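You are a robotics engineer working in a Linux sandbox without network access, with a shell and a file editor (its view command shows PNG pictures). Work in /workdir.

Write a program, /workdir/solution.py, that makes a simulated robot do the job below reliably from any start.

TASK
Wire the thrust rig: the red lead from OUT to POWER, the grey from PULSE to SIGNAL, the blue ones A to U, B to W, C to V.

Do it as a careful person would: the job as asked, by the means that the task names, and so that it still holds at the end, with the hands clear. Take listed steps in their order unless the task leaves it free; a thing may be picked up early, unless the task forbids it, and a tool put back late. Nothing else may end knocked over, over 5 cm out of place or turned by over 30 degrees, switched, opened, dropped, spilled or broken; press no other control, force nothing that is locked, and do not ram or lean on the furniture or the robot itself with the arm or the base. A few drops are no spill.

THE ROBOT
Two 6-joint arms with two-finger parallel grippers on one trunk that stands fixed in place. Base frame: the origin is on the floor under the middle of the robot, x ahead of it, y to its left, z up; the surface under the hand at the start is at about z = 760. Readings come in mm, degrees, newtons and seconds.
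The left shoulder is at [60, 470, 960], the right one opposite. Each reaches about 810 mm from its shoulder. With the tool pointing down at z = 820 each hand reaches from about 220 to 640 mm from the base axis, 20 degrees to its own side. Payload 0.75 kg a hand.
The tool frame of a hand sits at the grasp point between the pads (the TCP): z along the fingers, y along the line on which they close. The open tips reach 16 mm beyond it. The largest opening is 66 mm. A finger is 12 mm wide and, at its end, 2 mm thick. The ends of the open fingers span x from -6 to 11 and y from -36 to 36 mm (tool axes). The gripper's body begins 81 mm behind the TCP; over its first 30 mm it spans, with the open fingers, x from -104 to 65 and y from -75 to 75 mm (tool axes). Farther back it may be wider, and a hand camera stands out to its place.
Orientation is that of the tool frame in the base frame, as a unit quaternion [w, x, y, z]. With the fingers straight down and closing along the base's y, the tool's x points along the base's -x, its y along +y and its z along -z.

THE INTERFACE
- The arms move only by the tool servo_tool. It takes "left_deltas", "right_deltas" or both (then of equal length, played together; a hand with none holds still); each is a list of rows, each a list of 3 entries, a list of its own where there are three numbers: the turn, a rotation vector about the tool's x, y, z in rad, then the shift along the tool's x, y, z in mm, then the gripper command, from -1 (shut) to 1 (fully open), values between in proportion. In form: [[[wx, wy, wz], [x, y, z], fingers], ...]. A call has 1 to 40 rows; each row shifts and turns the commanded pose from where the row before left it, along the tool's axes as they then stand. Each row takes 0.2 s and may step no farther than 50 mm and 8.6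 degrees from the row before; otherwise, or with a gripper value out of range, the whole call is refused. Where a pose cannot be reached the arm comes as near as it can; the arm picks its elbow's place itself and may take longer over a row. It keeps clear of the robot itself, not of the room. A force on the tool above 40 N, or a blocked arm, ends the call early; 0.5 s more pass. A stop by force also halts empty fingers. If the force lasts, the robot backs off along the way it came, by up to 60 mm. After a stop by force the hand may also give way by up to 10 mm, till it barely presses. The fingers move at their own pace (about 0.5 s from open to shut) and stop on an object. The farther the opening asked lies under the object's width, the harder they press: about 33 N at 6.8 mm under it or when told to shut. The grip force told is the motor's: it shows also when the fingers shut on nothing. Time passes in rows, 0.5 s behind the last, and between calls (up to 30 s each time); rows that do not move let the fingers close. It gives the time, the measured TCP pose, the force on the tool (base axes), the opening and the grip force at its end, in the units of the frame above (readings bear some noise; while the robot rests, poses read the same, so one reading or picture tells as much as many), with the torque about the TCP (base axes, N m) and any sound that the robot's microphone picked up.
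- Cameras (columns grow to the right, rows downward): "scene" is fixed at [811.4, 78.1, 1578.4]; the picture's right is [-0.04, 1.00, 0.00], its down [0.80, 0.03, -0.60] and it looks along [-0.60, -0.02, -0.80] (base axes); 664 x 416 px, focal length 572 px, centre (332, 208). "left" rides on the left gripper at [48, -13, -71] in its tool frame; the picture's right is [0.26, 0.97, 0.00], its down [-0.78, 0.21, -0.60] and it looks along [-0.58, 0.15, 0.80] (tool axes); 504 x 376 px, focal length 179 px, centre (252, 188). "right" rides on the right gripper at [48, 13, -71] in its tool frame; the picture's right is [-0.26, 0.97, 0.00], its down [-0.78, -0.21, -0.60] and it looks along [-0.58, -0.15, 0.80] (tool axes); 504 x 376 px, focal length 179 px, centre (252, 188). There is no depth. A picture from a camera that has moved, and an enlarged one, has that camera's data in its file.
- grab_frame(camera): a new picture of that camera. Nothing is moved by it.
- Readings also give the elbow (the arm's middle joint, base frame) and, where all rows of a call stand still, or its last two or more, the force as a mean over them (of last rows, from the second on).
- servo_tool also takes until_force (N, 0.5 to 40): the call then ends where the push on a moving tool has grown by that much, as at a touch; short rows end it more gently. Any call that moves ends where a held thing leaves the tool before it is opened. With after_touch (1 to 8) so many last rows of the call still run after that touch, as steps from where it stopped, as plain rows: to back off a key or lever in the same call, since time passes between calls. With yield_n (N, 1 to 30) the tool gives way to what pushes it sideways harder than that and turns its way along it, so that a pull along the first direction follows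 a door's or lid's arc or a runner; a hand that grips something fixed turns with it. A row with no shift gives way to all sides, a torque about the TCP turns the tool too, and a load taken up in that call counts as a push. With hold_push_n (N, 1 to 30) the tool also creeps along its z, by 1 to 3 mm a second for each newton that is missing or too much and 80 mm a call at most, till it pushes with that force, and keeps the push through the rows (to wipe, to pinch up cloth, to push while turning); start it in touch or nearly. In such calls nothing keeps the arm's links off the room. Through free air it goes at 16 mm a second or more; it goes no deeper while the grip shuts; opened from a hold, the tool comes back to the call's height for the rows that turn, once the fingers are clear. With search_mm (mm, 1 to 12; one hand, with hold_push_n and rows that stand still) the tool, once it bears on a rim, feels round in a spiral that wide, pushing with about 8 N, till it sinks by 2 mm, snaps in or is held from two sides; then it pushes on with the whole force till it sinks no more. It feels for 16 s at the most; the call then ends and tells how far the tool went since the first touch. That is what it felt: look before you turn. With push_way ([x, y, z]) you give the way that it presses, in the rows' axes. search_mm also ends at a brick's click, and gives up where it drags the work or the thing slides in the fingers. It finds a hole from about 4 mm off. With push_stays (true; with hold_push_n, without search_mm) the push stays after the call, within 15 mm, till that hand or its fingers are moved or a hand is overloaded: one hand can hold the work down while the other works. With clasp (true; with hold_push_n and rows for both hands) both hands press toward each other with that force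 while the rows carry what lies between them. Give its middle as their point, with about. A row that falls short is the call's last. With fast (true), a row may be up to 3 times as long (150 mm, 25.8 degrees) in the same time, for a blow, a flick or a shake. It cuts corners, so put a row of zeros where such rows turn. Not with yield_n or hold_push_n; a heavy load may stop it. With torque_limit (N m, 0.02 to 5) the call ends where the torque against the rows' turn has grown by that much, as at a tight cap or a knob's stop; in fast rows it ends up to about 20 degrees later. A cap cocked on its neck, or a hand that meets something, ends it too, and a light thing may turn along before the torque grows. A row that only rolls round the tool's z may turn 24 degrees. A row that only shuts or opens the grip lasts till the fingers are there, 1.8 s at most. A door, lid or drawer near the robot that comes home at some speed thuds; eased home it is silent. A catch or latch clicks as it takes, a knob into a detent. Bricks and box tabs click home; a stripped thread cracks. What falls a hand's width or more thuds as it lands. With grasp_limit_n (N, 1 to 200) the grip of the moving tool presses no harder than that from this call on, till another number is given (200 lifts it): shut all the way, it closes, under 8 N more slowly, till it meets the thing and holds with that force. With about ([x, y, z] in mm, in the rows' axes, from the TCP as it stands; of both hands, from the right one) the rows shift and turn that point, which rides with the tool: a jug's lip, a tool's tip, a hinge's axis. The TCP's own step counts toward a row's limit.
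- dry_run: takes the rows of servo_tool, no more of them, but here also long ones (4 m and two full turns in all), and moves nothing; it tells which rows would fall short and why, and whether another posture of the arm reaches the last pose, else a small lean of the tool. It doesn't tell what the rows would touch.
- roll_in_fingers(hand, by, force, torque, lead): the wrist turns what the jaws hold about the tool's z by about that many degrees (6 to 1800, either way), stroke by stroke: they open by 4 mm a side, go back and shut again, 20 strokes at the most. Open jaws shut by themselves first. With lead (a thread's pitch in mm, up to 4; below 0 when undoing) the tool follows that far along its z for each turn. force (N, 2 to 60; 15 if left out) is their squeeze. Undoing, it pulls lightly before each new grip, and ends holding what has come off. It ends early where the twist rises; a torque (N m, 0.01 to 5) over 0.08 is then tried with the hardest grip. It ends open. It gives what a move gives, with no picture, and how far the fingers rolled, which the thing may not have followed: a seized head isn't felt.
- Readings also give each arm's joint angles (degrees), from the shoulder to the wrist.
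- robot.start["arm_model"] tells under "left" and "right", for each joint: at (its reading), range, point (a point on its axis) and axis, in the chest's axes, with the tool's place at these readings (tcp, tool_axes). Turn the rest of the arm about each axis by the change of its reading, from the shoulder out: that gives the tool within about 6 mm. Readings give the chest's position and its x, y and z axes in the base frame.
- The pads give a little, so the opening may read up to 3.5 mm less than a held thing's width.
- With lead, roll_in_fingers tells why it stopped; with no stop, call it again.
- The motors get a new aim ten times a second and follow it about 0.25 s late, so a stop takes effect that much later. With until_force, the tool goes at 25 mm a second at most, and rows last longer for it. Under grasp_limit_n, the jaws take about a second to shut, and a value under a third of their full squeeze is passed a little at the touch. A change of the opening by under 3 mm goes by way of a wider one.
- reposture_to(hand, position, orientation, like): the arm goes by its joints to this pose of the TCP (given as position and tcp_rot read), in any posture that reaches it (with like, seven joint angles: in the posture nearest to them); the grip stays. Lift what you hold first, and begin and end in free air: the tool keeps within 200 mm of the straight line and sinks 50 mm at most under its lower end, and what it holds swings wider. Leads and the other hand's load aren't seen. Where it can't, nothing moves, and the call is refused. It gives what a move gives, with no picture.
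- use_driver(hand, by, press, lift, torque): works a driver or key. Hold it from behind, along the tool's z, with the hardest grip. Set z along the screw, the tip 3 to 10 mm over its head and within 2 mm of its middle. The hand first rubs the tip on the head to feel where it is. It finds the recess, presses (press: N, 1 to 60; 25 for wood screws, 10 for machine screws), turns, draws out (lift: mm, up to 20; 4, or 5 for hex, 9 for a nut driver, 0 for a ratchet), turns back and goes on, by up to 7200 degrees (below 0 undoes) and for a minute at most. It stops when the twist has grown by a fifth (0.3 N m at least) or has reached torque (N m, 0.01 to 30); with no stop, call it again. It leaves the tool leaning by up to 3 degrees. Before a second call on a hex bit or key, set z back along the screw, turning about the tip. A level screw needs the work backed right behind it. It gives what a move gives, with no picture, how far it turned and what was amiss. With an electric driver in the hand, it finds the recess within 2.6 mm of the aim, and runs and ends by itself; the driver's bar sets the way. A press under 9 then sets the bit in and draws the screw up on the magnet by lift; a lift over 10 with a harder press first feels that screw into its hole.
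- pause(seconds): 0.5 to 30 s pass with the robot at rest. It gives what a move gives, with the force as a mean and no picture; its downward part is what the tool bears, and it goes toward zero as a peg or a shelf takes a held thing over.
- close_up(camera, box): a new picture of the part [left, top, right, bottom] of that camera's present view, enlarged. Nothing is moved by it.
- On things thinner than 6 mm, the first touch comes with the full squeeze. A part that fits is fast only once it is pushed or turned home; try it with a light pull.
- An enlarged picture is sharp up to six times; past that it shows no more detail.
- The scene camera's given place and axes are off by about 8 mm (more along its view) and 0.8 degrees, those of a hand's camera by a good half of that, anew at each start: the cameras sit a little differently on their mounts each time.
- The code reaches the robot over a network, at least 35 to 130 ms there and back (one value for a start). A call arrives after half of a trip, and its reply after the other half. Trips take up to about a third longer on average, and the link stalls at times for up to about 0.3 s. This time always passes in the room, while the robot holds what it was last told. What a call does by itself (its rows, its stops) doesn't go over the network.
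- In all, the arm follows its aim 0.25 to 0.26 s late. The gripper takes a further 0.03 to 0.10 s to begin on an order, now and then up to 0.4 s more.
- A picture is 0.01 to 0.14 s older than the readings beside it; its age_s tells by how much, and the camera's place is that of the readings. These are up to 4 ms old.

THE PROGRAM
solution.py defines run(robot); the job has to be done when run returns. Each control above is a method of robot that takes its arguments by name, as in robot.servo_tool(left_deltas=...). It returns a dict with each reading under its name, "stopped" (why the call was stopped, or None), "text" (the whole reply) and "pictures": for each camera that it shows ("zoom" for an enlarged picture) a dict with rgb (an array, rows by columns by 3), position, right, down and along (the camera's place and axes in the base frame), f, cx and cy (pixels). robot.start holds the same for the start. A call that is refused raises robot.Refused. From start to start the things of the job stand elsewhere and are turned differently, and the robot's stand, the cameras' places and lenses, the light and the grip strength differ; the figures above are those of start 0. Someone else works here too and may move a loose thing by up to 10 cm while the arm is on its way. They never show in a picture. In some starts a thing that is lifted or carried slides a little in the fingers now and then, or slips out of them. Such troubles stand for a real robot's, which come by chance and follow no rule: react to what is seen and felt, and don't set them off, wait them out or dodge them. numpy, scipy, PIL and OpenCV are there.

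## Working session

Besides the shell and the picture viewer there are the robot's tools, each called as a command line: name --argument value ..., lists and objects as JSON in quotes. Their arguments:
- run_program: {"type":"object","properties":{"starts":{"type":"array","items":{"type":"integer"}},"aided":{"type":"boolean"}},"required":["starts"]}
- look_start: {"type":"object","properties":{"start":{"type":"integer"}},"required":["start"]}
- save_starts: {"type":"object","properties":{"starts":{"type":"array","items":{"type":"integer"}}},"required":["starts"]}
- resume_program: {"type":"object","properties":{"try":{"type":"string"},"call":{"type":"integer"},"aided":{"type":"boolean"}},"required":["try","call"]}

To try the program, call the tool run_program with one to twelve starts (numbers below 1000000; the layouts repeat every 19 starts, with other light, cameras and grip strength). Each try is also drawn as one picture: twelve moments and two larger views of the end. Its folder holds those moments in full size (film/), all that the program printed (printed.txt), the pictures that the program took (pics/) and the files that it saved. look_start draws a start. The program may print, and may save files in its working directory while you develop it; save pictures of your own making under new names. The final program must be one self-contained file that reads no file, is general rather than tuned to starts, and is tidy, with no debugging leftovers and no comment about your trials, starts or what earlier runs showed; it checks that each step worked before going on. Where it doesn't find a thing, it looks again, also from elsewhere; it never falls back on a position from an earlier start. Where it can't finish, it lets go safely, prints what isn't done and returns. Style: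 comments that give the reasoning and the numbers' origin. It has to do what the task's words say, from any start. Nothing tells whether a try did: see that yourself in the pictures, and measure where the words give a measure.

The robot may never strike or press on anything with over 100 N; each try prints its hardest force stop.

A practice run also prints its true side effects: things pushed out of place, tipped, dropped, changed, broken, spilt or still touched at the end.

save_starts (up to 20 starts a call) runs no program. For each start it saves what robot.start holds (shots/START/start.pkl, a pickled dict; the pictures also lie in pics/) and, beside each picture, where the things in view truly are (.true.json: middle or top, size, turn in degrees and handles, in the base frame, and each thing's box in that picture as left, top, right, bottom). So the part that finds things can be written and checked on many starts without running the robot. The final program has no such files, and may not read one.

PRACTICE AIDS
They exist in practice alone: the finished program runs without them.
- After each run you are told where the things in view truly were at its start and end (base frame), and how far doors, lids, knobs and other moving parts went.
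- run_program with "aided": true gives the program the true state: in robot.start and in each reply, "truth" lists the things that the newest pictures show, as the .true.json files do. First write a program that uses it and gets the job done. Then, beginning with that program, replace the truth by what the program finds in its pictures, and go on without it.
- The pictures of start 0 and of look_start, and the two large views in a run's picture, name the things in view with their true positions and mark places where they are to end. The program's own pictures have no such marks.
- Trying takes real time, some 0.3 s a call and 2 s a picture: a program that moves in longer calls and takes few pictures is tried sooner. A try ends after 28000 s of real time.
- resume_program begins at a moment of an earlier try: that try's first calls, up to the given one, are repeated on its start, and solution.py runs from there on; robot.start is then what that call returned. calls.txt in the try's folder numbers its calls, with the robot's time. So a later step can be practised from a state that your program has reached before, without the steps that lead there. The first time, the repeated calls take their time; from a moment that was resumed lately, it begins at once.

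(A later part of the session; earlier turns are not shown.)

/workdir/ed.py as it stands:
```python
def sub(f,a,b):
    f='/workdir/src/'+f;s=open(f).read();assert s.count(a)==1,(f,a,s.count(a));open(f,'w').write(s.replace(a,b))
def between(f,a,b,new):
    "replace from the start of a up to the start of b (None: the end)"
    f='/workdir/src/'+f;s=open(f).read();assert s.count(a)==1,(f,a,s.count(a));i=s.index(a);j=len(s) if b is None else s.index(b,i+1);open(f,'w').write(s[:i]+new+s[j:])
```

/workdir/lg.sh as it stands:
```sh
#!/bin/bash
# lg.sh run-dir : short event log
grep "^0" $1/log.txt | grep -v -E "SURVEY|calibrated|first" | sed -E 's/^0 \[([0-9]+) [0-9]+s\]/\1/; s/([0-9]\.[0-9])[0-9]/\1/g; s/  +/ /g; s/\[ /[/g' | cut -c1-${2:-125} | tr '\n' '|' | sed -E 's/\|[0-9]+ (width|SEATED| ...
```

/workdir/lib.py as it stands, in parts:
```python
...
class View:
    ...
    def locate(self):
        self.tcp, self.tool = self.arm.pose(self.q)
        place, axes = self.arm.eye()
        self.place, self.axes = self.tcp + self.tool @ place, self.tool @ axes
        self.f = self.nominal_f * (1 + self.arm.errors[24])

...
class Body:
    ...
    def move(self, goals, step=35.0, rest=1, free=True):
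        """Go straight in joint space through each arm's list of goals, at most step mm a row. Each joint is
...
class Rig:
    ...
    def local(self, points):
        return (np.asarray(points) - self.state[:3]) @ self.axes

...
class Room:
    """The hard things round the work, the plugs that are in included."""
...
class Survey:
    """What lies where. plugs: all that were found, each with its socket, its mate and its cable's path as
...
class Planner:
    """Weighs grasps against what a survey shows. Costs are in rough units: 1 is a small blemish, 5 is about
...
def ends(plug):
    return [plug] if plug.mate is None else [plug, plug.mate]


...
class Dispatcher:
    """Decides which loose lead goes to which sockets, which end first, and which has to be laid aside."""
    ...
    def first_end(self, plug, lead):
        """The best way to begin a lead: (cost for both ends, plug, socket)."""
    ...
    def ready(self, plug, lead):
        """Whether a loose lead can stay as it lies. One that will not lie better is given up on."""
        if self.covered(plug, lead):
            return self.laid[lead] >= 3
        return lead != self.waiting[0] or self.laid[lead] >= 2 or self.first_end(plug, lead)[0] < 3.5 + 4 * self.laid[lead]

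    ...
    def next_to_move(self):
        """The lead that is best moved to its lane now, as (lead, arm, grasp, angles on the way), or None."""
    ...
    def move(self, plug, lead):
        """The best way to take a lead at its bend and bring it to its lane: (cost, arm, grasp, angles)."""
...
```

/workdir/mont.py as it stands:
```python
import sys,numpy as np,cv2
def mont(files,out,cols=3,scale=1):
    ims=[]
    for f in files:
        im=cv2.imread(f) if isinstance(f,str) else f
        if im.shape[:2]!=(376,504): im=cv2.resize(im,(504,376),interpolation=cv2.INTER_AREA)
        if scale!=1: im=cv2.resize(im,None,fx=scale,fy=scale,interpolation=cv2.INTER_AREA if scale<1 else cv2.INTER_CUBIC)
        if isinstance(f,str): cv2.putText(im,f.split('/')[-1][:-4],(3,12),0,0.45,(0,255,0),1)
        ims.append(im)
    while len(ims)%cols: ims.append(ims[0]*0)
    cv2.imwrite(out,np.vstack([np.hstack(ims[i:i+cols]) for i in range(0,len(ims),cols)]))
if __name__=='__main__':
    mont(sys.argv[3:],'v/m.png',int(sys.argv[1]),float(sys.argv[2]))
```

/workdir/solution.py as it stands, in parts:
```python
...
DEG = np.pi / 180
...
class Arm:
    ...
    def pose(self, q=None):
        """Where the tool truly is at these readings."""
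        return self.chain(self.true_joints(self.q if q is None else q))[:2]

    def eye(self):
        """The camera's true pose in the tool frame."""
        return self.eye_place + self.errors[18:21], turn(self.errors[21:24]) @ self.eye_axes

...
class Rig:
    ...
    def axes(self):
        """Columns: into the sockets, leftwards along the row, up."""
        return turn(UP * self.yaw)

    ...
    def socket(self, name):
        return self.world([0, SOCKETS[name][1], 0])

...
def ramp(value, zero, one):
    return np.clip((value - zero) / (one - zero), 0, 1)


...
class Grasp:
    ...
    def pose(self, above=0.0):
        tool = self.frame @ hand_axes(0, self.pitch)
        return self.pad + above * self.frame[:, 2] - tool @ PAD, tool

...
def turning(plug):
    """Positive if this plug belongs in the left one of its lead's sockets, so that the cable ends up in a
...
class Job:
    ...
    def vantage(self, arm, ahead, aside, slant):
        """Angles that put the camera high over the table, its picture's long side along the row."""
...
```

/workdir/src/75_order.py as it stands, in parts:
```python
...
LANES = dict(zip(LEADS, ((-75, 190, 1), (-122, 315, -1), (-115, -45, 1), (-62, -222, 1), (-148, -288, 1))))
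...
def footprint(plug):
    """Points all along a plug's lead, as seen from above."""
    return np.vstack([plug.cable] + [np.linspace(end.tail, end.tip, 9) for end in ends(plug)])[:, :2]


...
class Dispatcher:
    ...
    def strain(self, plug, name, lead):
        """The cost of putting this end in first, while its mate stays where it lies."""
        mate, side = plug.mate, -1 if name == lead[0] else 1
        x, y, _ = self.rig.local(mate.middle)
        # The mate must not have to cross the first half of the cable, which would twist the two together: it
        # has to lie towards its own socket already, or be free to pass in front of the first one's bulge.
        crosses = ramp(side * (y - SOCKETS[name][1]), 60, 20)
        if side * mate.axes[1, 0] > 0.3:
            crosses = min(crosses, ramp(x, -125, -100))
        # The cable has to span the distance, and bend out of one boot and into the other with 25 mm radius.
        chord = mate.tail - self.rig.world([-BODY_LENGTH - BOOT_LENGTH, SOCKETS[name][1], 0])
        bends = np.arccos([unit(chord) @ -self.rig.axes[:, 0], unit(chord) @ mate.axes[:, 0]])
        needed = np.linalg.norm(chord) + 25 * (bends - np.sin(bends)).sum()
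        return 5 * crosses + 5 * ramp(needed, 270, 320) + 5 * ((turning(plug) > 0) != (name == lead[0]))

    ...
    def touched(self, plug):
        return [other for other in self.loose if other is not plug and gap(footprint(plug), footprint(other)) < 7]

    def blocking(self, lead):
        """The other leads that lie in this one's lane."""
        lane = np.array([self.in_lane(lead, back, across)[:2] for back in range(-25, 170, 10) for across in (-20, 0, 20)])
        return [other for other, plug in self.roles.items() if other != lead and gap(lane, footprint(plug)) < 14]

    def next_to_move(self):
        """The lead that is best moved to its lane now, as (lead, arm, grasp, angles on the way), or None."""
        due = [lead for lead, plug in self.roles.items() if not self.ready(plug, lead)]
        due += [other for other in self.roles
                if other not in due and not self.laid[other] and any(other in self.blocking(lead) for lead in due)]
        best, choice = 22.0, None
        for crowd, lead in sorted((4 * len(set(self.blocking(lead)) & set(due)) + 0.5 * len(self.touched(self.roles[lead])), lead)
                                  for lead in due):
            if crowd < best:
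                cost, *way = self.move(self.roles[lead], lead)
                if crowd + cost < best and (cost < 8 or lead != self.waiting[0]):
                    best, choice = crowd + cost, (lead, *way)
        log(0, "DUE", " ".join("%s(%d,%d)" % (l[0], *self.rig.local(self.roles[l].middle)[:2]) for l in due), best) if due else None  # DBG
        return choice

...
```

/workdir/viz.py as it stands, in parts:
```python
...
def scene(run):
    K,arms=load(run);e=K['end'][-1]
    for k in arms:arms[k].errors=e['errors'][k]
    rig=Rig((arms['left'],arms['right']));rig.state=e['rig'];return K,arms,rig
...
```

```bash
cd /workdir && cat > pl.py <<'E'
"""pl.py run call ... : what the dispatcher would do after these surveys (call 0: the first)"""
import sys
from viz import *
for a in sys.argv[1:]:
    if 'start' in a:K,arms,rig=scene('runs/'+a);run=a;continue
    s=([s for s in K['survey'] if s['call']<=int(a)] or K['survey'][:1])[-1]
    for v in s['views']:v.locate()
    S=Survey(rig,s['views'],s.get('filled',[]));t1=time.time();room=Room(rig);room.filled=set(s.get('filled',[]));P=Planner(room,S,[]);D=Dispatcher(P,collections.Counter());m=D.next_to_move();t=time.time()-t1
    o=[]
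    for l,p in D.roles.items():
        c,arm,g,path=D.move(p,l);mid=rig.local(np.mean([e.middle for e in ends(p)],0))
        o.append('%s%s(%d,%d)%s%s%.1f'%('' if D.ready(p,l) else '*',l[0][0],*mid[:2],'' if p.traced else '?','-' if path is None else 'T' if len(path)==6 else 'L',c))
    f=D.first_end(D.roles[D.waiting[0]],D.waiting[0])
    print(run,'%.0fs'%t,*o,'->',m and m[0][0],'first %.1f %s'%(f[0],f[2]))
E
export OMP_NUM_THREADS=1; (python3 pl.py 014_start{3,6,9,13,14,18}" 0" 2>&1 >/dev/null; python3 pl.py $(for s in 3 6 9 13 14 18; do echo 014_start$s 0; done) 013_start12 0 > v/a.txt 2>&1 &  python3 pl.py 013_start5 0 $(for s in 0 1 7 16; do echo 012_start$s 0; done) $(for s in 2 4 8; do echo 011_start$s 0; done) > v/b.txt 2>&1; wait) 2>/dev/null >/dev/null; cat v/a.txt v/b.txt
```

```text
014_start3 1s *O(0,330)T0.0 *P(-146,287)L0.4 A(-64,-6)T0.7 *B(-51,-159)T0.9 *C(-136,-81)T0.6 -> PULSE first 6.1 POWER
014_start6 1s *O(-60,299)T0.0 *P(-124,204)?L4.9 A(-93,-48)T7.4 *B(-64,-150)T0.0 *C(-138,-101)?T1.3 -> B first 5.4 POWER
014_start9 2s *O(-61,185)T1.4 *P(-148,209)?L1.7 *A(-86,67)T0.0 *B(-60,-151)T0.0 *C(-131,-214)?T3.1 -> B first 10.8 OUT
014_start13 4s *O(9,358)T0.1 *P(-136,235)L1.6 *A(-61,73)T2.0 *B(-126,-53)T0.6 *C(-116,-130)?T1.3 -> B first 18.8 POWER
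014_start14 1s *O(-1,320)?-inf *P(-143,270)L0.4 A(-110,-12)T5.7 *B(-55,-146)T0.0 *C(-137,-137)?T2.0 -> PULSE first 15.6 POWER
014_start18 1s O(-43,348)T0.0 *P(-145,292)L0.5 A(-69,-6)T2.1 *B(-57,-182)T0.0 *C(-136,-110)T0.0 -> PULSE first 1.0 POWER
013_start12 1s O(-13,362)T0.9 *P(-152,273)L0.5 *A(-56,26)T0.6 *B(-53,-122)T1.4 *C(-143,-97)T0.6 -> PULSE first 2.5 POWER
013_start5 1s O(-35,358)T0.0 *P(-147,169)L0.4 A(-59,-6)?T8.4 *B(-52,-124)T0.0 *C(-149,-96)T0.0 -> B first 1.4 POWER
012_start0 1s O(-52,333)T0.6 *P(-135,291)L0.4 *A(-120,57)T0.0 *B(-50,-165)T0.0 *C(-141,-142)T0.6 -> PULSE first 1.0 POWER
012_start1 1s O(-21,337)T1.4 *P(-122,354)L0.5 *A(-107,24)T3.9 *B(-50,-163)?T0.6 *C(-153,-123)T0.0 -> C first 1.9 POWER
012_start7 2s *O(-60,215)T1.4 *P(-146,212)L0.5 *A(-100,31)T0.0 *B(-143,-52)T0.0 *C(-144,-177)T0.0 -> PULSE first 10.0 POWER
012_start16 1s O(-50,208)T0.6 *P(-132,190)L0.4 *A(-100,15)T9.5 *B(-58,-184)?T4.6 *C(-142,-51)T0.0 -> C first 1.7 POWER
Traceback (most recent call last):
  File "/workdir/pl.py", line 6, in <module>
    s=([s for s in K['survey'] if s['call']<=int(a)] or K['survey'][:1])[-1]
                   ~^^^^^^^^^^
KeyError: 'survey'
```

```bash
cd /workdir && python3 - <<'E'
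from ed import *
f='75_order.py'
sub(f,"        return 5 * crosses + 5 * ramp(needed, 270, 320) + 5 * ((turning(plug) > 0) != (name == lead[0]))",
"""        # Going far backwards, the plug would push its cable into a curl.
        backwards = ramp((plug.middle - self.rig.socket(name))[1] * plug.axes[1, 0], 110, 200)
        return 5 * (crosses + ramp(needed, 270, 320) + backwards + ((turning(plug) > 0) != (name == lead[0])))""")
sub(f,"for across in (-20, 0, 20)])","for across in (-30, 0, 30)])")
sub(f,"footprint(plug)) < 14]","footprint(plug)) < 16]")
sub(f,"""        for crowd, lead in sorted((4 * len(set(self.blocking(lead)) & set(due)) + 0.5 * len(self.touched(self.roles[lead])), lead)
                                  for lead in due):
""","""        crowds = [(3 + LANES[lead][2]) * len(set(self.blocking(lead)) & set(due)) + len(self.touched(self.roles[lead])) / 2
                  for lead in due]
        for crowd, lead in sorted(zip(crowds, due)):
""")
E
python3 build.py dbg; cat build.py; tail -22 solution.py; python3 - <<'E'
from viz import *
for r in ('014_start3','014_start6','014_start9','014_start13','014_start18'):
    K,arms,rig=scene('runs/'+r);J=Job.__new__(Job);J.rig=rig;o=[]
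    for off in (0,50):
      for ahead,aside,slant in (-50, 200, 21), (-120, 380, 40), (-230, 310, 38), (-265, 135, 58), (-110, 150, 18):
        for arm in rig.arms:
            q=J.vantage(arm,ahead-off/2-12*arm.sign,aside+off,(slant+2*arm.sign)*DEG);t,R=arm.pose(q);e=rig.local(t+R@arm.eye()[0])
            d=np.linalg.norm(e[:2]-[ahead-off/2-12*arm.sign,arm.sign*(aside+off)])
            if d>1:o.append((off,ahead,arm.side[0],round(d)))
    print(rig.state[:2],o)
E
```

```text
"""build.py dbg|final|<exp file>: concatenates src/ into solution.py (and lib.py for offline use)."""
import sys,glob,re
mode=sys.argv[1]
parts=[open(f).read().rstrip()+'\n' for f in sorted(glob.glob('src/*.py')) if 'dbg' not in f]
code='\n\n'.join(parts);dbg=open('src/05_dbg.py').read()
open('lib.py','w').write(dbg+code+'''
def revive(o,arms):
    if isinstance(o,dict):
        if 'VIEW' in o:
            v=View.__new__(View);v.__dict__.update(o);v.arm=arms[o['side']];v.rgb=cv2.imdecode(o['jpg'],1);return v
        if 'PLUG' in o:
            v=Plug.__new__(Plug);v.__dict__.update({k:revive(x,arms) for k,x in o.items()});return v
        return {k:revive(x,arms) for k,x in o.items()}
    if isinstance(o,list):return [revive(x,arms) for x in o]
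    return o
def load(run):
    K=pickle.load(open(run+'/keep.pkl','rb'));st=K.pop('start');arms={s:Arm(st,s) for s in('left','right')}
    return revive(K,arms),arms
''')
if mode=='final':
    code=''.join(l for l in code.splitlines(True) if not l.rstrip().endswith('# DBG'))
else:
    if mode!='dbg':code+='\n\n'+open(mode).read()
    code=dbg+code+'''
_run=run
def run(robot):
    KEEP['start']={k:v for k,v in robot.start.items()};t=time.time();c=time.process_time()
    try:_run(Spy(robot))
    except Exception:
        import traceback;log(0,traceback.format_exc());print(traceback.format_exc()[-900:])
    finally:log(0,'real',time.time()-t,'cpu',time.process_time()-c);flush()
'''
open('solution.py','w').write(code)


def run(robot):
    job = Job(robot)
    try:
        job.wire()
    except Trouble as trouble:
        job.last_trouble = trouble
    with contextlib.suppress(Trouble):
        job.travel({arm: job.parked(arm) for arm in job.arms})
    if job.unwired():
        print("Not wired: %s. Last trouble: %s." % (", ".join(map(" to ".join, job.unwired())), job.last_trouble))
    else:
        print("All five leads are wired.")

_run=run
def run(robot):
    KEEP['start']={k:v for k,v in robot.start.items()};t=time.time();c=time.process_time()
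    try:_run(Spy(robot))
    except Exception:
        import traceback;log(0,traceback.format_exc());print(traceback.format_exc()[-900:])
    finally:log(0,'real',time.time()-t,'cpu',time.process_time()-c);flush()
[469.18  -9.79] []
[471.7   39.21] []
[471.86 -13.24] []
[418.17 -62.02] []
[469.44  -6.32] []
```

run_program --starts '[19,20,21,22,23,24,25,26]'

```text
start 19: the program ran to its end; ended at 617 s after 517 calls; force stops 0; side effects: none; picture: runs/015_start19/film.png
truly, at the start (base frame, mm): red rig lead middle [377.0, 275.0, 762.0]; red rig plug middle [346.0, 374.0, 766.0], turned 116.0 degrees; red rig plug middle [385.0, 379.0, 766.0], turned 84.0 degrees; grey rig lead middle [315.0, 238.0, 762.0]; grey rig plug middle [262.0, 330.0, 766.0], turned 94.0 degrees; grey rig plug middle [300.0, 343.0, 766.0], turned 121.0 degrees; blue rig lead middle [336.0, 7.0, 762.0]; blue rig plug middle [278.0, 95.0, 766.0], turned 97.0 degrees; blue rig plug middle [315.0, 111.0, 766.0], turned 125.0 degrees; blue rig lead middle [395.0, -219.0, 762.0]; blue rig plug middle [356.0, -124.0, 766.0], turned 82.0 degrees; blue rig plug middle [380.0, -114.0, 766.0], turned 126.0 degrees; blue rig lead middle [315.0, -192.0, 762.0]; blue rig plug middle [256.0, -101.0, 766.0], turned 105.0 degrees; blue rig plug middle [295.0, -92.0, 766.0], turned -155.0 degrees; transmitter bind button middle [624.0, 157.0, 802.0], slid to -0.0 (shut 0.0, open 2.0)
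truly, at the end (base frame, mm): red rig lead middle [319.0, 202.0, 780.0]; red rig plug middle [411.0, 285.0, 797.0], turned -144.0 degrees; red rig plug middle [411.0, 123.0, 796.0], turned -146.0 degrees; grey rig lead middle [262.0, 204.0, 742.0]; grey rig plug middle [413.0, 195.0, 796.0], turned -113.0 degrees; blue rig lead middle [311.0, -108.0, 762.0]; blue rig plug middle [281.0, -6.0, 766.0], turned 34.0 degrees; blue rig plug middle [340.0, -4.0, 766.0], turned 127.0 degrees; blue rig lead middle [342.0, -284.0, 762.0]; blue rig plug middle [346.0, -183.0, 766.0], turned 7.0 degrees; blue rig plug middle [378.0, -183.0, 766.0], turned 71.0 degrees; blue rig lead middle [269.0, -352.0, 762.0]; blue rig plug middle [250.0, -245.0, 766.0], turned 70.0 degrees; blue rig plug middle [312.0, -254.0, 766.0], turned 95.0 degrees; motor arm middle [333.0, -504.0, 754.0], turned 2.0 degrees; motor arm middle [337.0, -563.0, 754.0], turned -3.0 degrees
truly, parts that move: transmitter bind button slides from 0 (shut) to 2 (open) mm: -0 at the start, -0 to -0 on the way, -0 at the end; fourth motor turns from 0 (shut) to 360 (open) degrees: 0 at the start, 0 to 0 on the way, 0 at the end
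Not wired: PULSE to SIGNAL, A to U, B to W, C to V. Last trouble: it is not clear which plug is meant for SIGNAL.

start 20: the program ran to its end; ended at 697 s after 627 calls; force stops 2, the hardest at 40 N; side effects: none; picture: runs/015_start20/film.png
truly, at the start (base frame, mm): red rig lead middle [453.0, 235.0, 762.0]; red rig plug middle [429.0, 325.0, 766.0], turned 127.0 degrees; red rig plug middle [466.0, 340.0, 766.0], turned 64.0 degrees; grey rig lead middle [351.0, 248.0, 762.0]; grey rig plug middle [327.0, 351.0, 766.0], turned 77.0 degrees; grey rig plug middle [367.0, 353.0, 766.0], turned 104.0 degrees; blue rig lead middle [369.0, -82.0, 762.0]; blue rig plug middle [342.0, 20.0, 766.0], turned 78.0 degrees; blue rig plug middle [382.0, 23.0, 766.0], turned 106.0 degrees; blue rig lead middle [436.0, -269.0, 762.0]; blue rig plug middle [398.0, -171.0, 766.0], turned 84.0 degrees; blue rig plug middle [438.0, -164.0, 766.0], turned 112.0 degrees; blue rig lead middle [310.0, -231.0, 762.0]; blue rig plug middle [297.0, -127.0, 766.0], turned 71.0 degrees; blue rig plug middle [337.0, -129.0, 766.0], turned 99.0 degrees; sponge middle [625.0, -25.0, 769.0]
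truly, at the end (base frame, mm): red rig lead middle [373.0, 171.0, 779.0]; red rig plug middle [461.0, 235.0, 796.0], turned -166.0 degrees; red rig plug middle [461.0, 74.0, 796.0], turned -114.0 degrees; grey rig lead middle [312.0, 142.0, 743.0]; grey rig plug middle [265.0, 138.0, 595.0], turned 97.0 degrees; blue rig lead middle [343.0, -159.0, 762.0]; blue rig plug middle [328.0, -53.0, 766.0], turned 27.0 degrees; blue rig plug middle [386.0, -62.0, 766.0], turned 131.0 degrees; blue rig lead middle [392.0, -336.0, 762.0]; blue rig plug middle [389.0, -225.0, 766.0], turned 58.0 degrees; blue rig plug middle [443.0, -246.0, 766.0], turned 159.0 degrees; blue rig lead middle [323.0, -401.0, 762.0]; blue rig plug middle [285.0, -301.0, 766.0], turned 32.0 degrees; blue rig plug middle [350.0, -294.0, 766.0], turned 118.0 degrees; motor arm middle [383.0, -554.0, 754.0], turned 2.0 degrees; motor arm middle [387.0, -613.0, 754.0], turned -3.0 degrees
truly, parts that move: transmitter bind button slides from 0 (shut) to 2 (open) mm: -0 at the start, -0 to -0 on the way, -0 at the end; fourth motor turns from 0 (shut) to 360 (open) degrees: 0 at the start, 0 to 0 on the way, 0 at the end
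Not wired: PULSE to SIGNAL, A to U, B to W, C to V. Last trouble: it is not clear which plug is meant for SIGNAL.

start 21: the program ran to its end; ended at 576 s after 500 calls; force stops 0; side effects: none; picture: runs/015_start21/film.png
truly, at the start (base frame, mm): red rig lead middle [440.0, 233.0, 762.0]; red rig plug middle [449.0, 323.0, 766.0], turned 109.0 degrees; red rig plug middle [489.0, 325.0, 766.0], turned 23.0 degrees; grey rig lead middle [291.0, 156.0, 762.0]; grey rig plug middle [308.0, 262.0, 766.0], turned 34.0 degrees; grey rig plug middle [345.0, 248.0, 766.0], turned 63.0 degrees; blue rig lead middle [340.0, -88.0, 762.0]; blue rig plug middle [319.0, 15.0, 766.0], turned 76.0 degrees; blue rig plug middle [359.0, 15.0, 766.0], turned 103.0 degrees; blue rig lead middle [419.0, -248.0, 762.0]; blue rig plug middle [402.0, -144.0, 766.0], turned 73.0 degrees; blue rig plug middle [442.0, -145.0, 766.0], turned 101.0 degrees; blue rig lead middle [319.0, -154.0, 763.0]; blue rig plug middle [306.0, -49.0, 766.0], turned 16.0 degrees; blue rig plug middle [346.0, -52.0, 766.0], turned -70.0 degrees; transmitter bind button middle [674.0, 107.0, 802.0], slid to -0.0 (shut 0.0, open 2.0)
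truly, at the end (base frame, mm): red rig lead middle [375.0, 165.0, 779.0]; red rig plug middle [461.0, 235.0, 796.0], turned -154.0 degrees; red rig plug middle [461.0, 73.0, 796.0], turned -101.0 degrees; grey rig lead middle [312.0, 145.0, 742.0]; grey rig plug middle [464.0, 145.0, 796.0], turned -124.0 degrees; grey rig plug middle [263.0, 136.0, 595.0], turned 82.0 degrees; blue rig lead middle [343.0, -249.0, 762.0]; blue rig plug middle [324.0, -144.0, 766.0], turned 84.0 degrees; blue rig plug middle [363.0, -146.0, 766.0], turned 92.0 degrees; blue rig lead middle [393.0, -335.0, 762.0]; blue rig plug middle [383.0, -227.0, 766.0], turned 78.0 degrees; blue rig plug middle [440.0, -240.0, 766.0], turned 128.0 degrees; blue rig lead middle [317.0, -400.0, 762.0]; blue rig plug middle [285.0, -298.0, 766.0], turned 46.0 degrees; blue rig plug middle [344.0, -295.0, 767.0], turned -86.0 degrees; motor arm middle [383.0, -554.0, 754.0], turned 2.0 degrees
truly, parts that move: transmitter bind button slides from 0 (shut) to 2 (open) mm: -0 at the start, -0 to -0 on the way, -0 at the end; fourth motor turns from 0 (shut) to 360 (open) degrees: 0 at the start, 0 to 0 on the way, 0 at the end
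Not wired: PULSE to SIGNAL, A to U, B to W, C to V. Last trouble: it is not clear which plug is meant for SIGNAL.

start 22: the program ran to its end; ended at 627 s after 640 calls; force stops 0; side effects: none; picture: runs/015_start22/film.png
truly, at the start (base frame, mm): red rig lead middle [428.0, 234.0, 762.0]; red rig plug middle [451.0, 331.0, 766.0], turned 77.0 degrees; red rig plug middle [490.0, 320.0, 766.0], turned -5.0 degrees; grey rig lead middle [326.0, 179.0, 762.0]; grey rig plug middle [302.0, 283.0, 766.0], turned 77.0 degrees; grey rig plug middle [342.0, 285.0, 766.0], turned 104.0 degrees; blue rig lead middle [407.0, -106.0, 762.0]; blue rig plug middle [384.0, -12.0, 766.0], turned 74.0 degrees; blue rig plug middle [424.0, -9.0, 766.0], turned 33.0 degrees; blue rig lead middle [441.0, -265.0, 762.0]; blue rig plug middle [397.0, -169.0, 766.0], turned 70.0 degrees; blue rig plug middle [435.0, -160.0, 766.0], turned 144.0 degrees; blue rig lead middle [352.0, -188.0, 762.0]; blue rig plug middle [311.0, -90.0, 766.0], turned 84.0 degrees; blue rig plug middle [351.0, -82.0, 766.0], turned -15.0 degrees; fourth propeller nut middle [605.0, 378.0, 869.0], turned -90.0 degrees
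truly, at the end (base frame, mm): red rig lead middle [370.0, 160.0, 780.0]; red rig plug middle [461.0, 235.0, 796.0], turned -140.0 degrees; red rig plug middle [461.0, 73.0, 796.0], turned -137.0 degrees; grey rig lead middle [312.0, 145.0, 742.0]; grey rig plug middle [464.0, 145.0, 796.0], turned -93.0 degrees; grey rig plug middle [264.0, 137.0, 595.0], turned 81.0 degrees; blue rig lead middle [320.0, -174.0, 762.0]; blue rig plug middle [339.0, -85.0, 766.0], turned 13.0 degrees; blue rig plug middle [394.0, -95.0, 766.0], turned 69.0 degrees; blue rig lead middle [389.0, -332.0, 762.0]; blue rig plug middle [384.0, -226.0, 766.0], turned 33.0 degrees; blue rig plug middle [434.0, -235.0, 766.0], turned 126.0 degrees; blue rig lead middle [319.0, -397.0, 762.0]; blue rig plug middle [299.0, -295.0, 766.0], turned 7.0 degrees; blue rig plug middle [355.0, -293.0, 766.0], turned 101.0 degrees; motor arm middle [383.0, -554.0, 754.0], turned 2.0 degrees
truly, parts that move: transmitter bind button slides from 0 (shut) to 2 (open) mm: -0 at the start, -0 to -0 on the way, -0 at the end; fourth motor turns from 0 (shut) to 360 (open) degrees: 0 at the start, 0 to 0 on the way, 0 at the end
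Not wired: PULSE to SIGNAL, A to U, B to W, C to V. Last trouble: it is not clear which plug is meant for SIGNAL.

start 23: the program ran to its end; ended at 618 s after 554 calls; force stops 1, the hardest at 40 N; side effects: none; picture: runs/015_start23/film.png
truly, at the start (base frame, mm): red rig lead middle [419.0, 159.0, 764.0]; red rig plug middle [433.0, 265.0, 766.0], turned 91.0 degrees; red rig plug middle [466.0, 243.0, 766.0], turned 38.0 degrees; grey rig lead middle [377.0, 72.0, 762.0]; grey rig plug middle [357.0, 177.0, 766.0], turned 73.0 degrees; grey rig plug middle [397.0, 177.0, 766.0], turned 89.0 degrees; blue rig lead middle [430.0, -101.0, 762.0]; blue rig plug middle [426.0, 6.0, 766.0], turned 67.0 degrees; blue rig plug middle [462.0, -12.0, 766.0], turned 40.0 degrees; blue rig lead middle [436.0, -217.0, 762.0]; blue rig plug middle [367.0, -136.0, 766.0], turned 142.0 degrees; blue rig plug middle [406.0, -131.0, 766.0], turned 58.0 degrees; blue rig lead middle [418.0, -340.0, 762.0]; blue rig plug middle [383.0, -240.0, 766.0], turned 82.0 degrees; blue rig plug middle [422.0, -234.0, 766.0], turned 92.0 degrees; fourth propeller nut middle [655.0, 328.0, 869.0], turned -90.0 degrees
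truly, at the end (base frame, mm): red rig lead middle [435.0, 68.0, 785.0]; red rig plug middle [510.0, 184.0, 796.0], turned -81.0 degrees; red rig plug middle [507.0, 23.0, 796.0], turned -84.0 degrees; grey rig lead middle [379.0, -99.0, 763.0]; grey rig plug middle [363.0, 7.0, 766.0], turned 100.0 degrees; grey rig plug middle [382.0, -2.0, 767.0], turned -103.0 degrees; blue rig lead middle [355.0, -218.0, 762.0]; blue rig plug middle [356.0, -110.0, 766.0], turned 141.0 degrees; blue rig plug middle [433.0, -147.0, 766.0], turned 60.0 degrees; blue rig lead middle [483.0, -388.0, 762.0]; blue rig plug middle [439.0, -293.0, 766.0], turned 118.0 degrees; blue rig plug middle [478.0, -295.0, 766.0], turned 96.0 degrees; blue rig lead middle [358.0, -453.0, 762.0]; blue rig plug middle [352.0, -350.0, 766.0], turned -13.0 degrees; blue rig plug middle [410.0, -355.0, 766.0], turned 91.0 degrees; motor arm middle [433.0, -604.0, 754.0], turned 2.0 degrees
truly, parts that move: transmitter bind button slides from 0 (shut) to 2 (open) mm: -0 at the start, -0 to -0 on the way, -0 at the end; fourth motor turns from 0 (shut) to 360 (open) degrees: 0 at the start, 0 to 0 on the way, 0 at the end
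Not wired: PULSE to SIGNAL, A to U, B to W, C to V. Last trouble: no loose lead for PULSE and SIGNAL is to be seen.

start 24: the program ran to its end; ended at 579 s after 517 calls; force stops 0; side effects: none; picture: runs/015_start24/film.png
truly, at the start (base frame, mm): red rig lead middle [442.0, 310.0, 762.0]; red rig plug middle [469.0, 411.0, 766.0], turned 84.0 degrees; red rig plug middle [505.0, 394.0, 766.0], turned 52.0 degrees; grey rig lead middle [359.0, 113.0, 762.0]; grey rig plug middle [353.0, 219.0, 766.0], turned 67.0 degrees; grey rig plug middle [393.0, 214.0, 766.0], turned 95.0 degrees; blue rig lead middle [467.0, -35.0, 767.0]; blue rig plug middle [441.0, 26.0, 766.0], turned 58.0 degrees; blue rig plug middle [472.0, 50.0, 766.0], turned -145.0 degrees; blue rig lead middle [463.0, -182.0, 762.0]; blue rig plug middle [448.0, -78.0, 766.0], turned 49.0 degrees; blue rig plug middle [488.0, -80.0, 766.0], turned 111.0 degrees; blue rig lead middle [360.0, -154.0, 762.0]; blue rig plug middle [351.0, -48.0, 766.0], turned 67.0 degrees; blue rig plug middle [391.0, -53.0, 766.0], turned 98.0 degrees; sponge middle [675.0, 25.0, 769.0]
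truly, at the end (base frame, mm): red rig lead middle [419.0, 203.0, 780.0]; red rig plug middle [511.0, 285.0, 797.0], turned -144.0 degrees; red rig plug middle [511.0, 124.0, 796.0], turned -133.0 degrees; grey rig lead middle [362.0, 202.0, 742.0]; grey rig plug middle [513.0, 195.0, 796.0], turned -99.0 degrees; grey rig plug middle [312.0, 196.0, 596.0], turned 80.0 degrees; blue rig lead middle [371.0, -133.0, 767.0]; blue rig plug middle [363.0, -66.0, 766.0], turned 34.0 degrees; blue rig plug middle [433.0, -49.0, 766.0], turned 81.0 degrees; blue rig lead middle [447.0, -285.0, 762.0]; blue rig plug middle [430.0, -179.0, 766.0], turned 27.0 degrees; blue rig plug middle [488.0, -185.0, 766.0], turned 116.0 degrees; blue rig lead middle [371.0, -352.0, 762.0]; blue rig plug middle [335.0, -250.0, 766.0], turned 34.0 degrees; blue rig plug middle [401.0, -246.0, 766.0], turned 124.0 degrees; motor arm middle [433.0, -504.0, 754.0], turned 2.0 degrees
truly, parts that move: transmitter bind button slides from 0 (shut) to 2 (open) mm: -0 at the start, -0 to -0 on the way, -0 at the end; fourth motor turns from 0 (shut) to 360 (open) degrees: 0 at the start, 0 to 0 on the way, 0 at the end
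Not wired: PULSE to SIGNAL, A to U, B to W, C to V. Last trouble: it is not clear which plug is meant for SIGNAL.

start 25: the program ran to its end; ended at 611 s after 496 calls; force stops 0; side effects: none; picture: runs/015_start25/film.png
truly, at the start (base frame, mm): red rig lead middle [417.0, 243.0, 762.0]; red rig plug middle [388.0, 343.0, 766.0], turned 115.0 degrees; red rig plug middle [428.0, 346.0, 766.0], turned 83.0 degrees; grey rig lead middle [295.0, 160.0, 762.0]; grey rig plug middle [331.0, 261.0, 766.0], turned 30.0 degrees; grey rig plug middle [366.0, 240.0, 766.0], turned 38.0 degrees; blue rig lead middle [394.0, -76.0, 772.0]; blue rig plug middle [358.0, 1.0, 766.0], turned 91.0 degrees; blue rig plug middle [397.0, -7.0, 766.0], turned 135.0 degrees; blue rig lead middle [407.0, -210.0, 762.0]; blue rig plug middle [385.0, -106.0, 766.0], turned 71.0 degrees; blue rig plug middle [425.0, -106.0, 766.0], turned 95.0 degrees; blue rig lead middle [305.0, -156.0, 762.0]; blue rig plug middle [313.0, -50.0, 766.0], turned 57.0 degrees; blue rig plug middle [351.0, -61.0, 766.0], turned 67.0 degrees; sponge middle [625.0, 25.0, 769.0]
truly, at the end (base frame, mm): red rig lead middle [368.0, 201.0, 779.0]; red rig plug middle [461.0, 284.0, 796.0], turned -133.0 degrees; red rig plug middle [461.0, 124.0, 796.0], turned -123.0 degrees; grey rig lead middle [312.0, 194.0, 742.0]; grey rig plug middle [464.0, 195.0, 796.0], turned -97.0 degrees; grey rig plug middle [264.0, 185.0, 596.0], turned 83.0 degrees; blue rig lead middle [356.0, -202.0, 771.0]; blue rig plug middle [298.0, -172.0, 766.0], turned 19.0 degrees; blue rig plug middle [343.0, -102.0, 766.0], turned 142.0 degrees; blue rig lead middle [424.0, -299.0, 762.0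]; blue rig plug middle [391.0, -213.0, 767.0], turned 85.0 degrees; blue rig plug middle [435.0, -183.0, 766.0], turned 96.0 degrees; blue rig lead middle [313.0, -350.0, 762.0]; blue rig plug middle [284.0, -248.0, 766.0], turned 36.0 degrees; blue rig plug middle [338.0, -246.0, 766.0], turned -169.0 degrees; motor arm middle [383.0, -504.0, 754.0], turned 2.0 degrees
truly, parts that move: transmitter bind button slides from 0 (shut) to 2 (open) mm: -0 at the start, -0 to -0 on the way, -0 at the end; fourth motor turns from 0 (shut) to 360 (open) degrees: 0 at the start, 0 to 0 on the way, 0 at the end
Not wired: PULSE to SIGNAL, A to U, B to W, C to V. Last trouble: the fingers closed to 0.0 mm, which is not a plug held squarely.

start 26: the program ran to its end; ended at 630 s after 535 calls; force stops 0; side effects: none; picture: runs/015_start26/film.png
truly, at the start (base frame, mm): red rig lead middle [440.0, 114.0, 762.0]; red rig plug middle [389.0, 199.0, 766.0], turned 133.0 degrees; red rig plug middle [423.0, 220.0, 766.0], turned 113.0 degrees; grey rig lead middle [273.0, 118.0, 762.0]; grey rig plug middle [309.0, 219.0, 766.0], turned -56.0 degrees; grey rig plug middle [343.0, 198.0, 766.0], turned -20.0 degrees; blue rig lead middle [363.0, -65.0, 763.0]; blue rig plug middle [357.0, 39.0, 766.0], turned 112.0 degrees; blue rig plug middle [389.0, 15.0, 766.0], turned 20.0 degrees; blue rig lead middle [360.0, -152.0, 763.0]; blue rig plug middle [306.0, -59.0, 766.0], turned 106.0 degrees; blue rig plug middle [345.0, -55.0, 766.0], turned 91.0 degrees; blue rig lead middle [310.0, -284.0, 762.0]; blue rig plug middle [307.0, -178.0, 766.0], turned 64.0 degrees; blue rig plug middle [346.0, -185.0, 766.0], turned 69.0 degrees;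 sponge middle [625.0, -25.0, 769.0]
truly, at the end (base frame, mm): red rig lead middle [369.0, 159.0, 779.0]; red rig plug middle [462.0, 234.0, 796.0], turned -67.0 degrees; red rig plug middle [461.0, 73.0, 797.0], turned -158.0 degrees; grey rig lead middle [312.0, 143.0, 742.0]; grey rig plug middle [265.0, 135.0, 595.0], turned 82.0 degrees; blue rig lead middle [322.0, -152.0, 763.0]; blue rig plug middle [345.0, -46.0, 766.0], turned 100.0 degrees; blue rig plug middle [386.0, -92.0, 766.0], turned -28.0 degrees; blue rig lead middle [435.0, -340.0, 762.0]; blue rig plug middle [377.0, -247.0, 766.0], turned 83.0 degrees; blue rig plug middle [435.0, -239.0, 766.0], turned 99.0 degrees; blue rig lead middle [314.0, -402.0, 762.0]; blue rig plug middle [284.0, -301.0, 766.0], turned 16.0 degrees; blue rig plug middle [345.0, -296.0, 766.0], turned 108.0 degrees; motor arm middle [383.0, -554.0, 754.0], turned 2.0 degrees; motor arm middle [387.0, -613.0, 754.0], turned -3.0 degrees
truly, parts that move: transmitter bind button slides from 0 (shut) to 2 (open) mm: -0 at the start, -0 to -0 on the way, -0 at the end; fourth motor turns from 0 (shut) to 360 (open) degrees: 0 at the start, 0 to 0 on the way, 0 at the end
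Not wired: PULSE to SIGNAL, A to U, B to W, C to V. Last trouble: it is not clear which plug is meant for SIGNAL.
```

```bash
cd /workdir && wc -l src/*.py && ./lg.sh runs/015_start19
```

```text
    36 src/05_dbg.py
    63 src/10_head.py
   300 src/20_arm.py
   203 src/30_rig.py
   190 src/40_plug.py
    78 src/50_room.py
   278 src/60_survey.py
   220 src/70_plan.py
   196 src/75_order.py
   446 src/80_job.py
  2010 total
82 DUE OUT(-32,334) PULSE(-154,284) A(-101,65) B(-39,-160) C(-123,-138) 0.0
82 TOW C [-80.4 -295.2] cost 0.0 right pitch 0 > cable width 2.3
118 DUE OUT(-32,334) PULSE(-116,297) A(-101,65) B(-39,-160) 0.0
118 TOW A [-56.6 -94.6] cost 0.0 right pitch 0 > cable width 2.0
154 DUE OUT(-32,334) PULSE(-154,285) B(-39,-160) 0.4
154 LAY PULSE [-81.9 134.6] cost 0.0 left pitch 0 > cable width 2.0
191 DUE OUT(-32,334) B(-63,-170) 0.5
191 TOW OUT [-44.1 170.0] cost 0.0 left pitch 0 > cable width 2.0
227 DUE B(-63,-170) 0.8
227 TOW B [-2.7 -323.6] cost 0.8 right pitch 14 > cable width 2.0
263 PLUG POWER [-49.0 178.5] cost 0.0 left pitch 20 open 26 pad [-13. -2.] lean 0 roll 0 > width 12.1 > SEATED POWER 0 14
307 PLUG OUT [-106.0 199.7] cost 0.0 left pitch 20 open 26 pad [-13. -2.] lean 0 roll 0 > width 12.1 > SEATED OUT 0 19
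352 PLUG PULSE [-87.5 324.8] cost 0.0 left pitch 20 open 26 pad [-13. -2.] lean 0 roll 0 > width 12.1 > SEATED PULSE 0 14 > TROUBLE a grey plug is not to be seen > TROUBLE it is not clear which plug is meant for SIGNAL > TROUBLE it is not clear which plug is meant for SIGNAL > TROUBLE it is not clear which plug is meant for SIGNAL > TROUBLE it is not clear which plug is meant for SIGNAL > TROUBLE it is not clear which plug is meant for SIGNAL
517 real 2087.0 cpu 111.7
```

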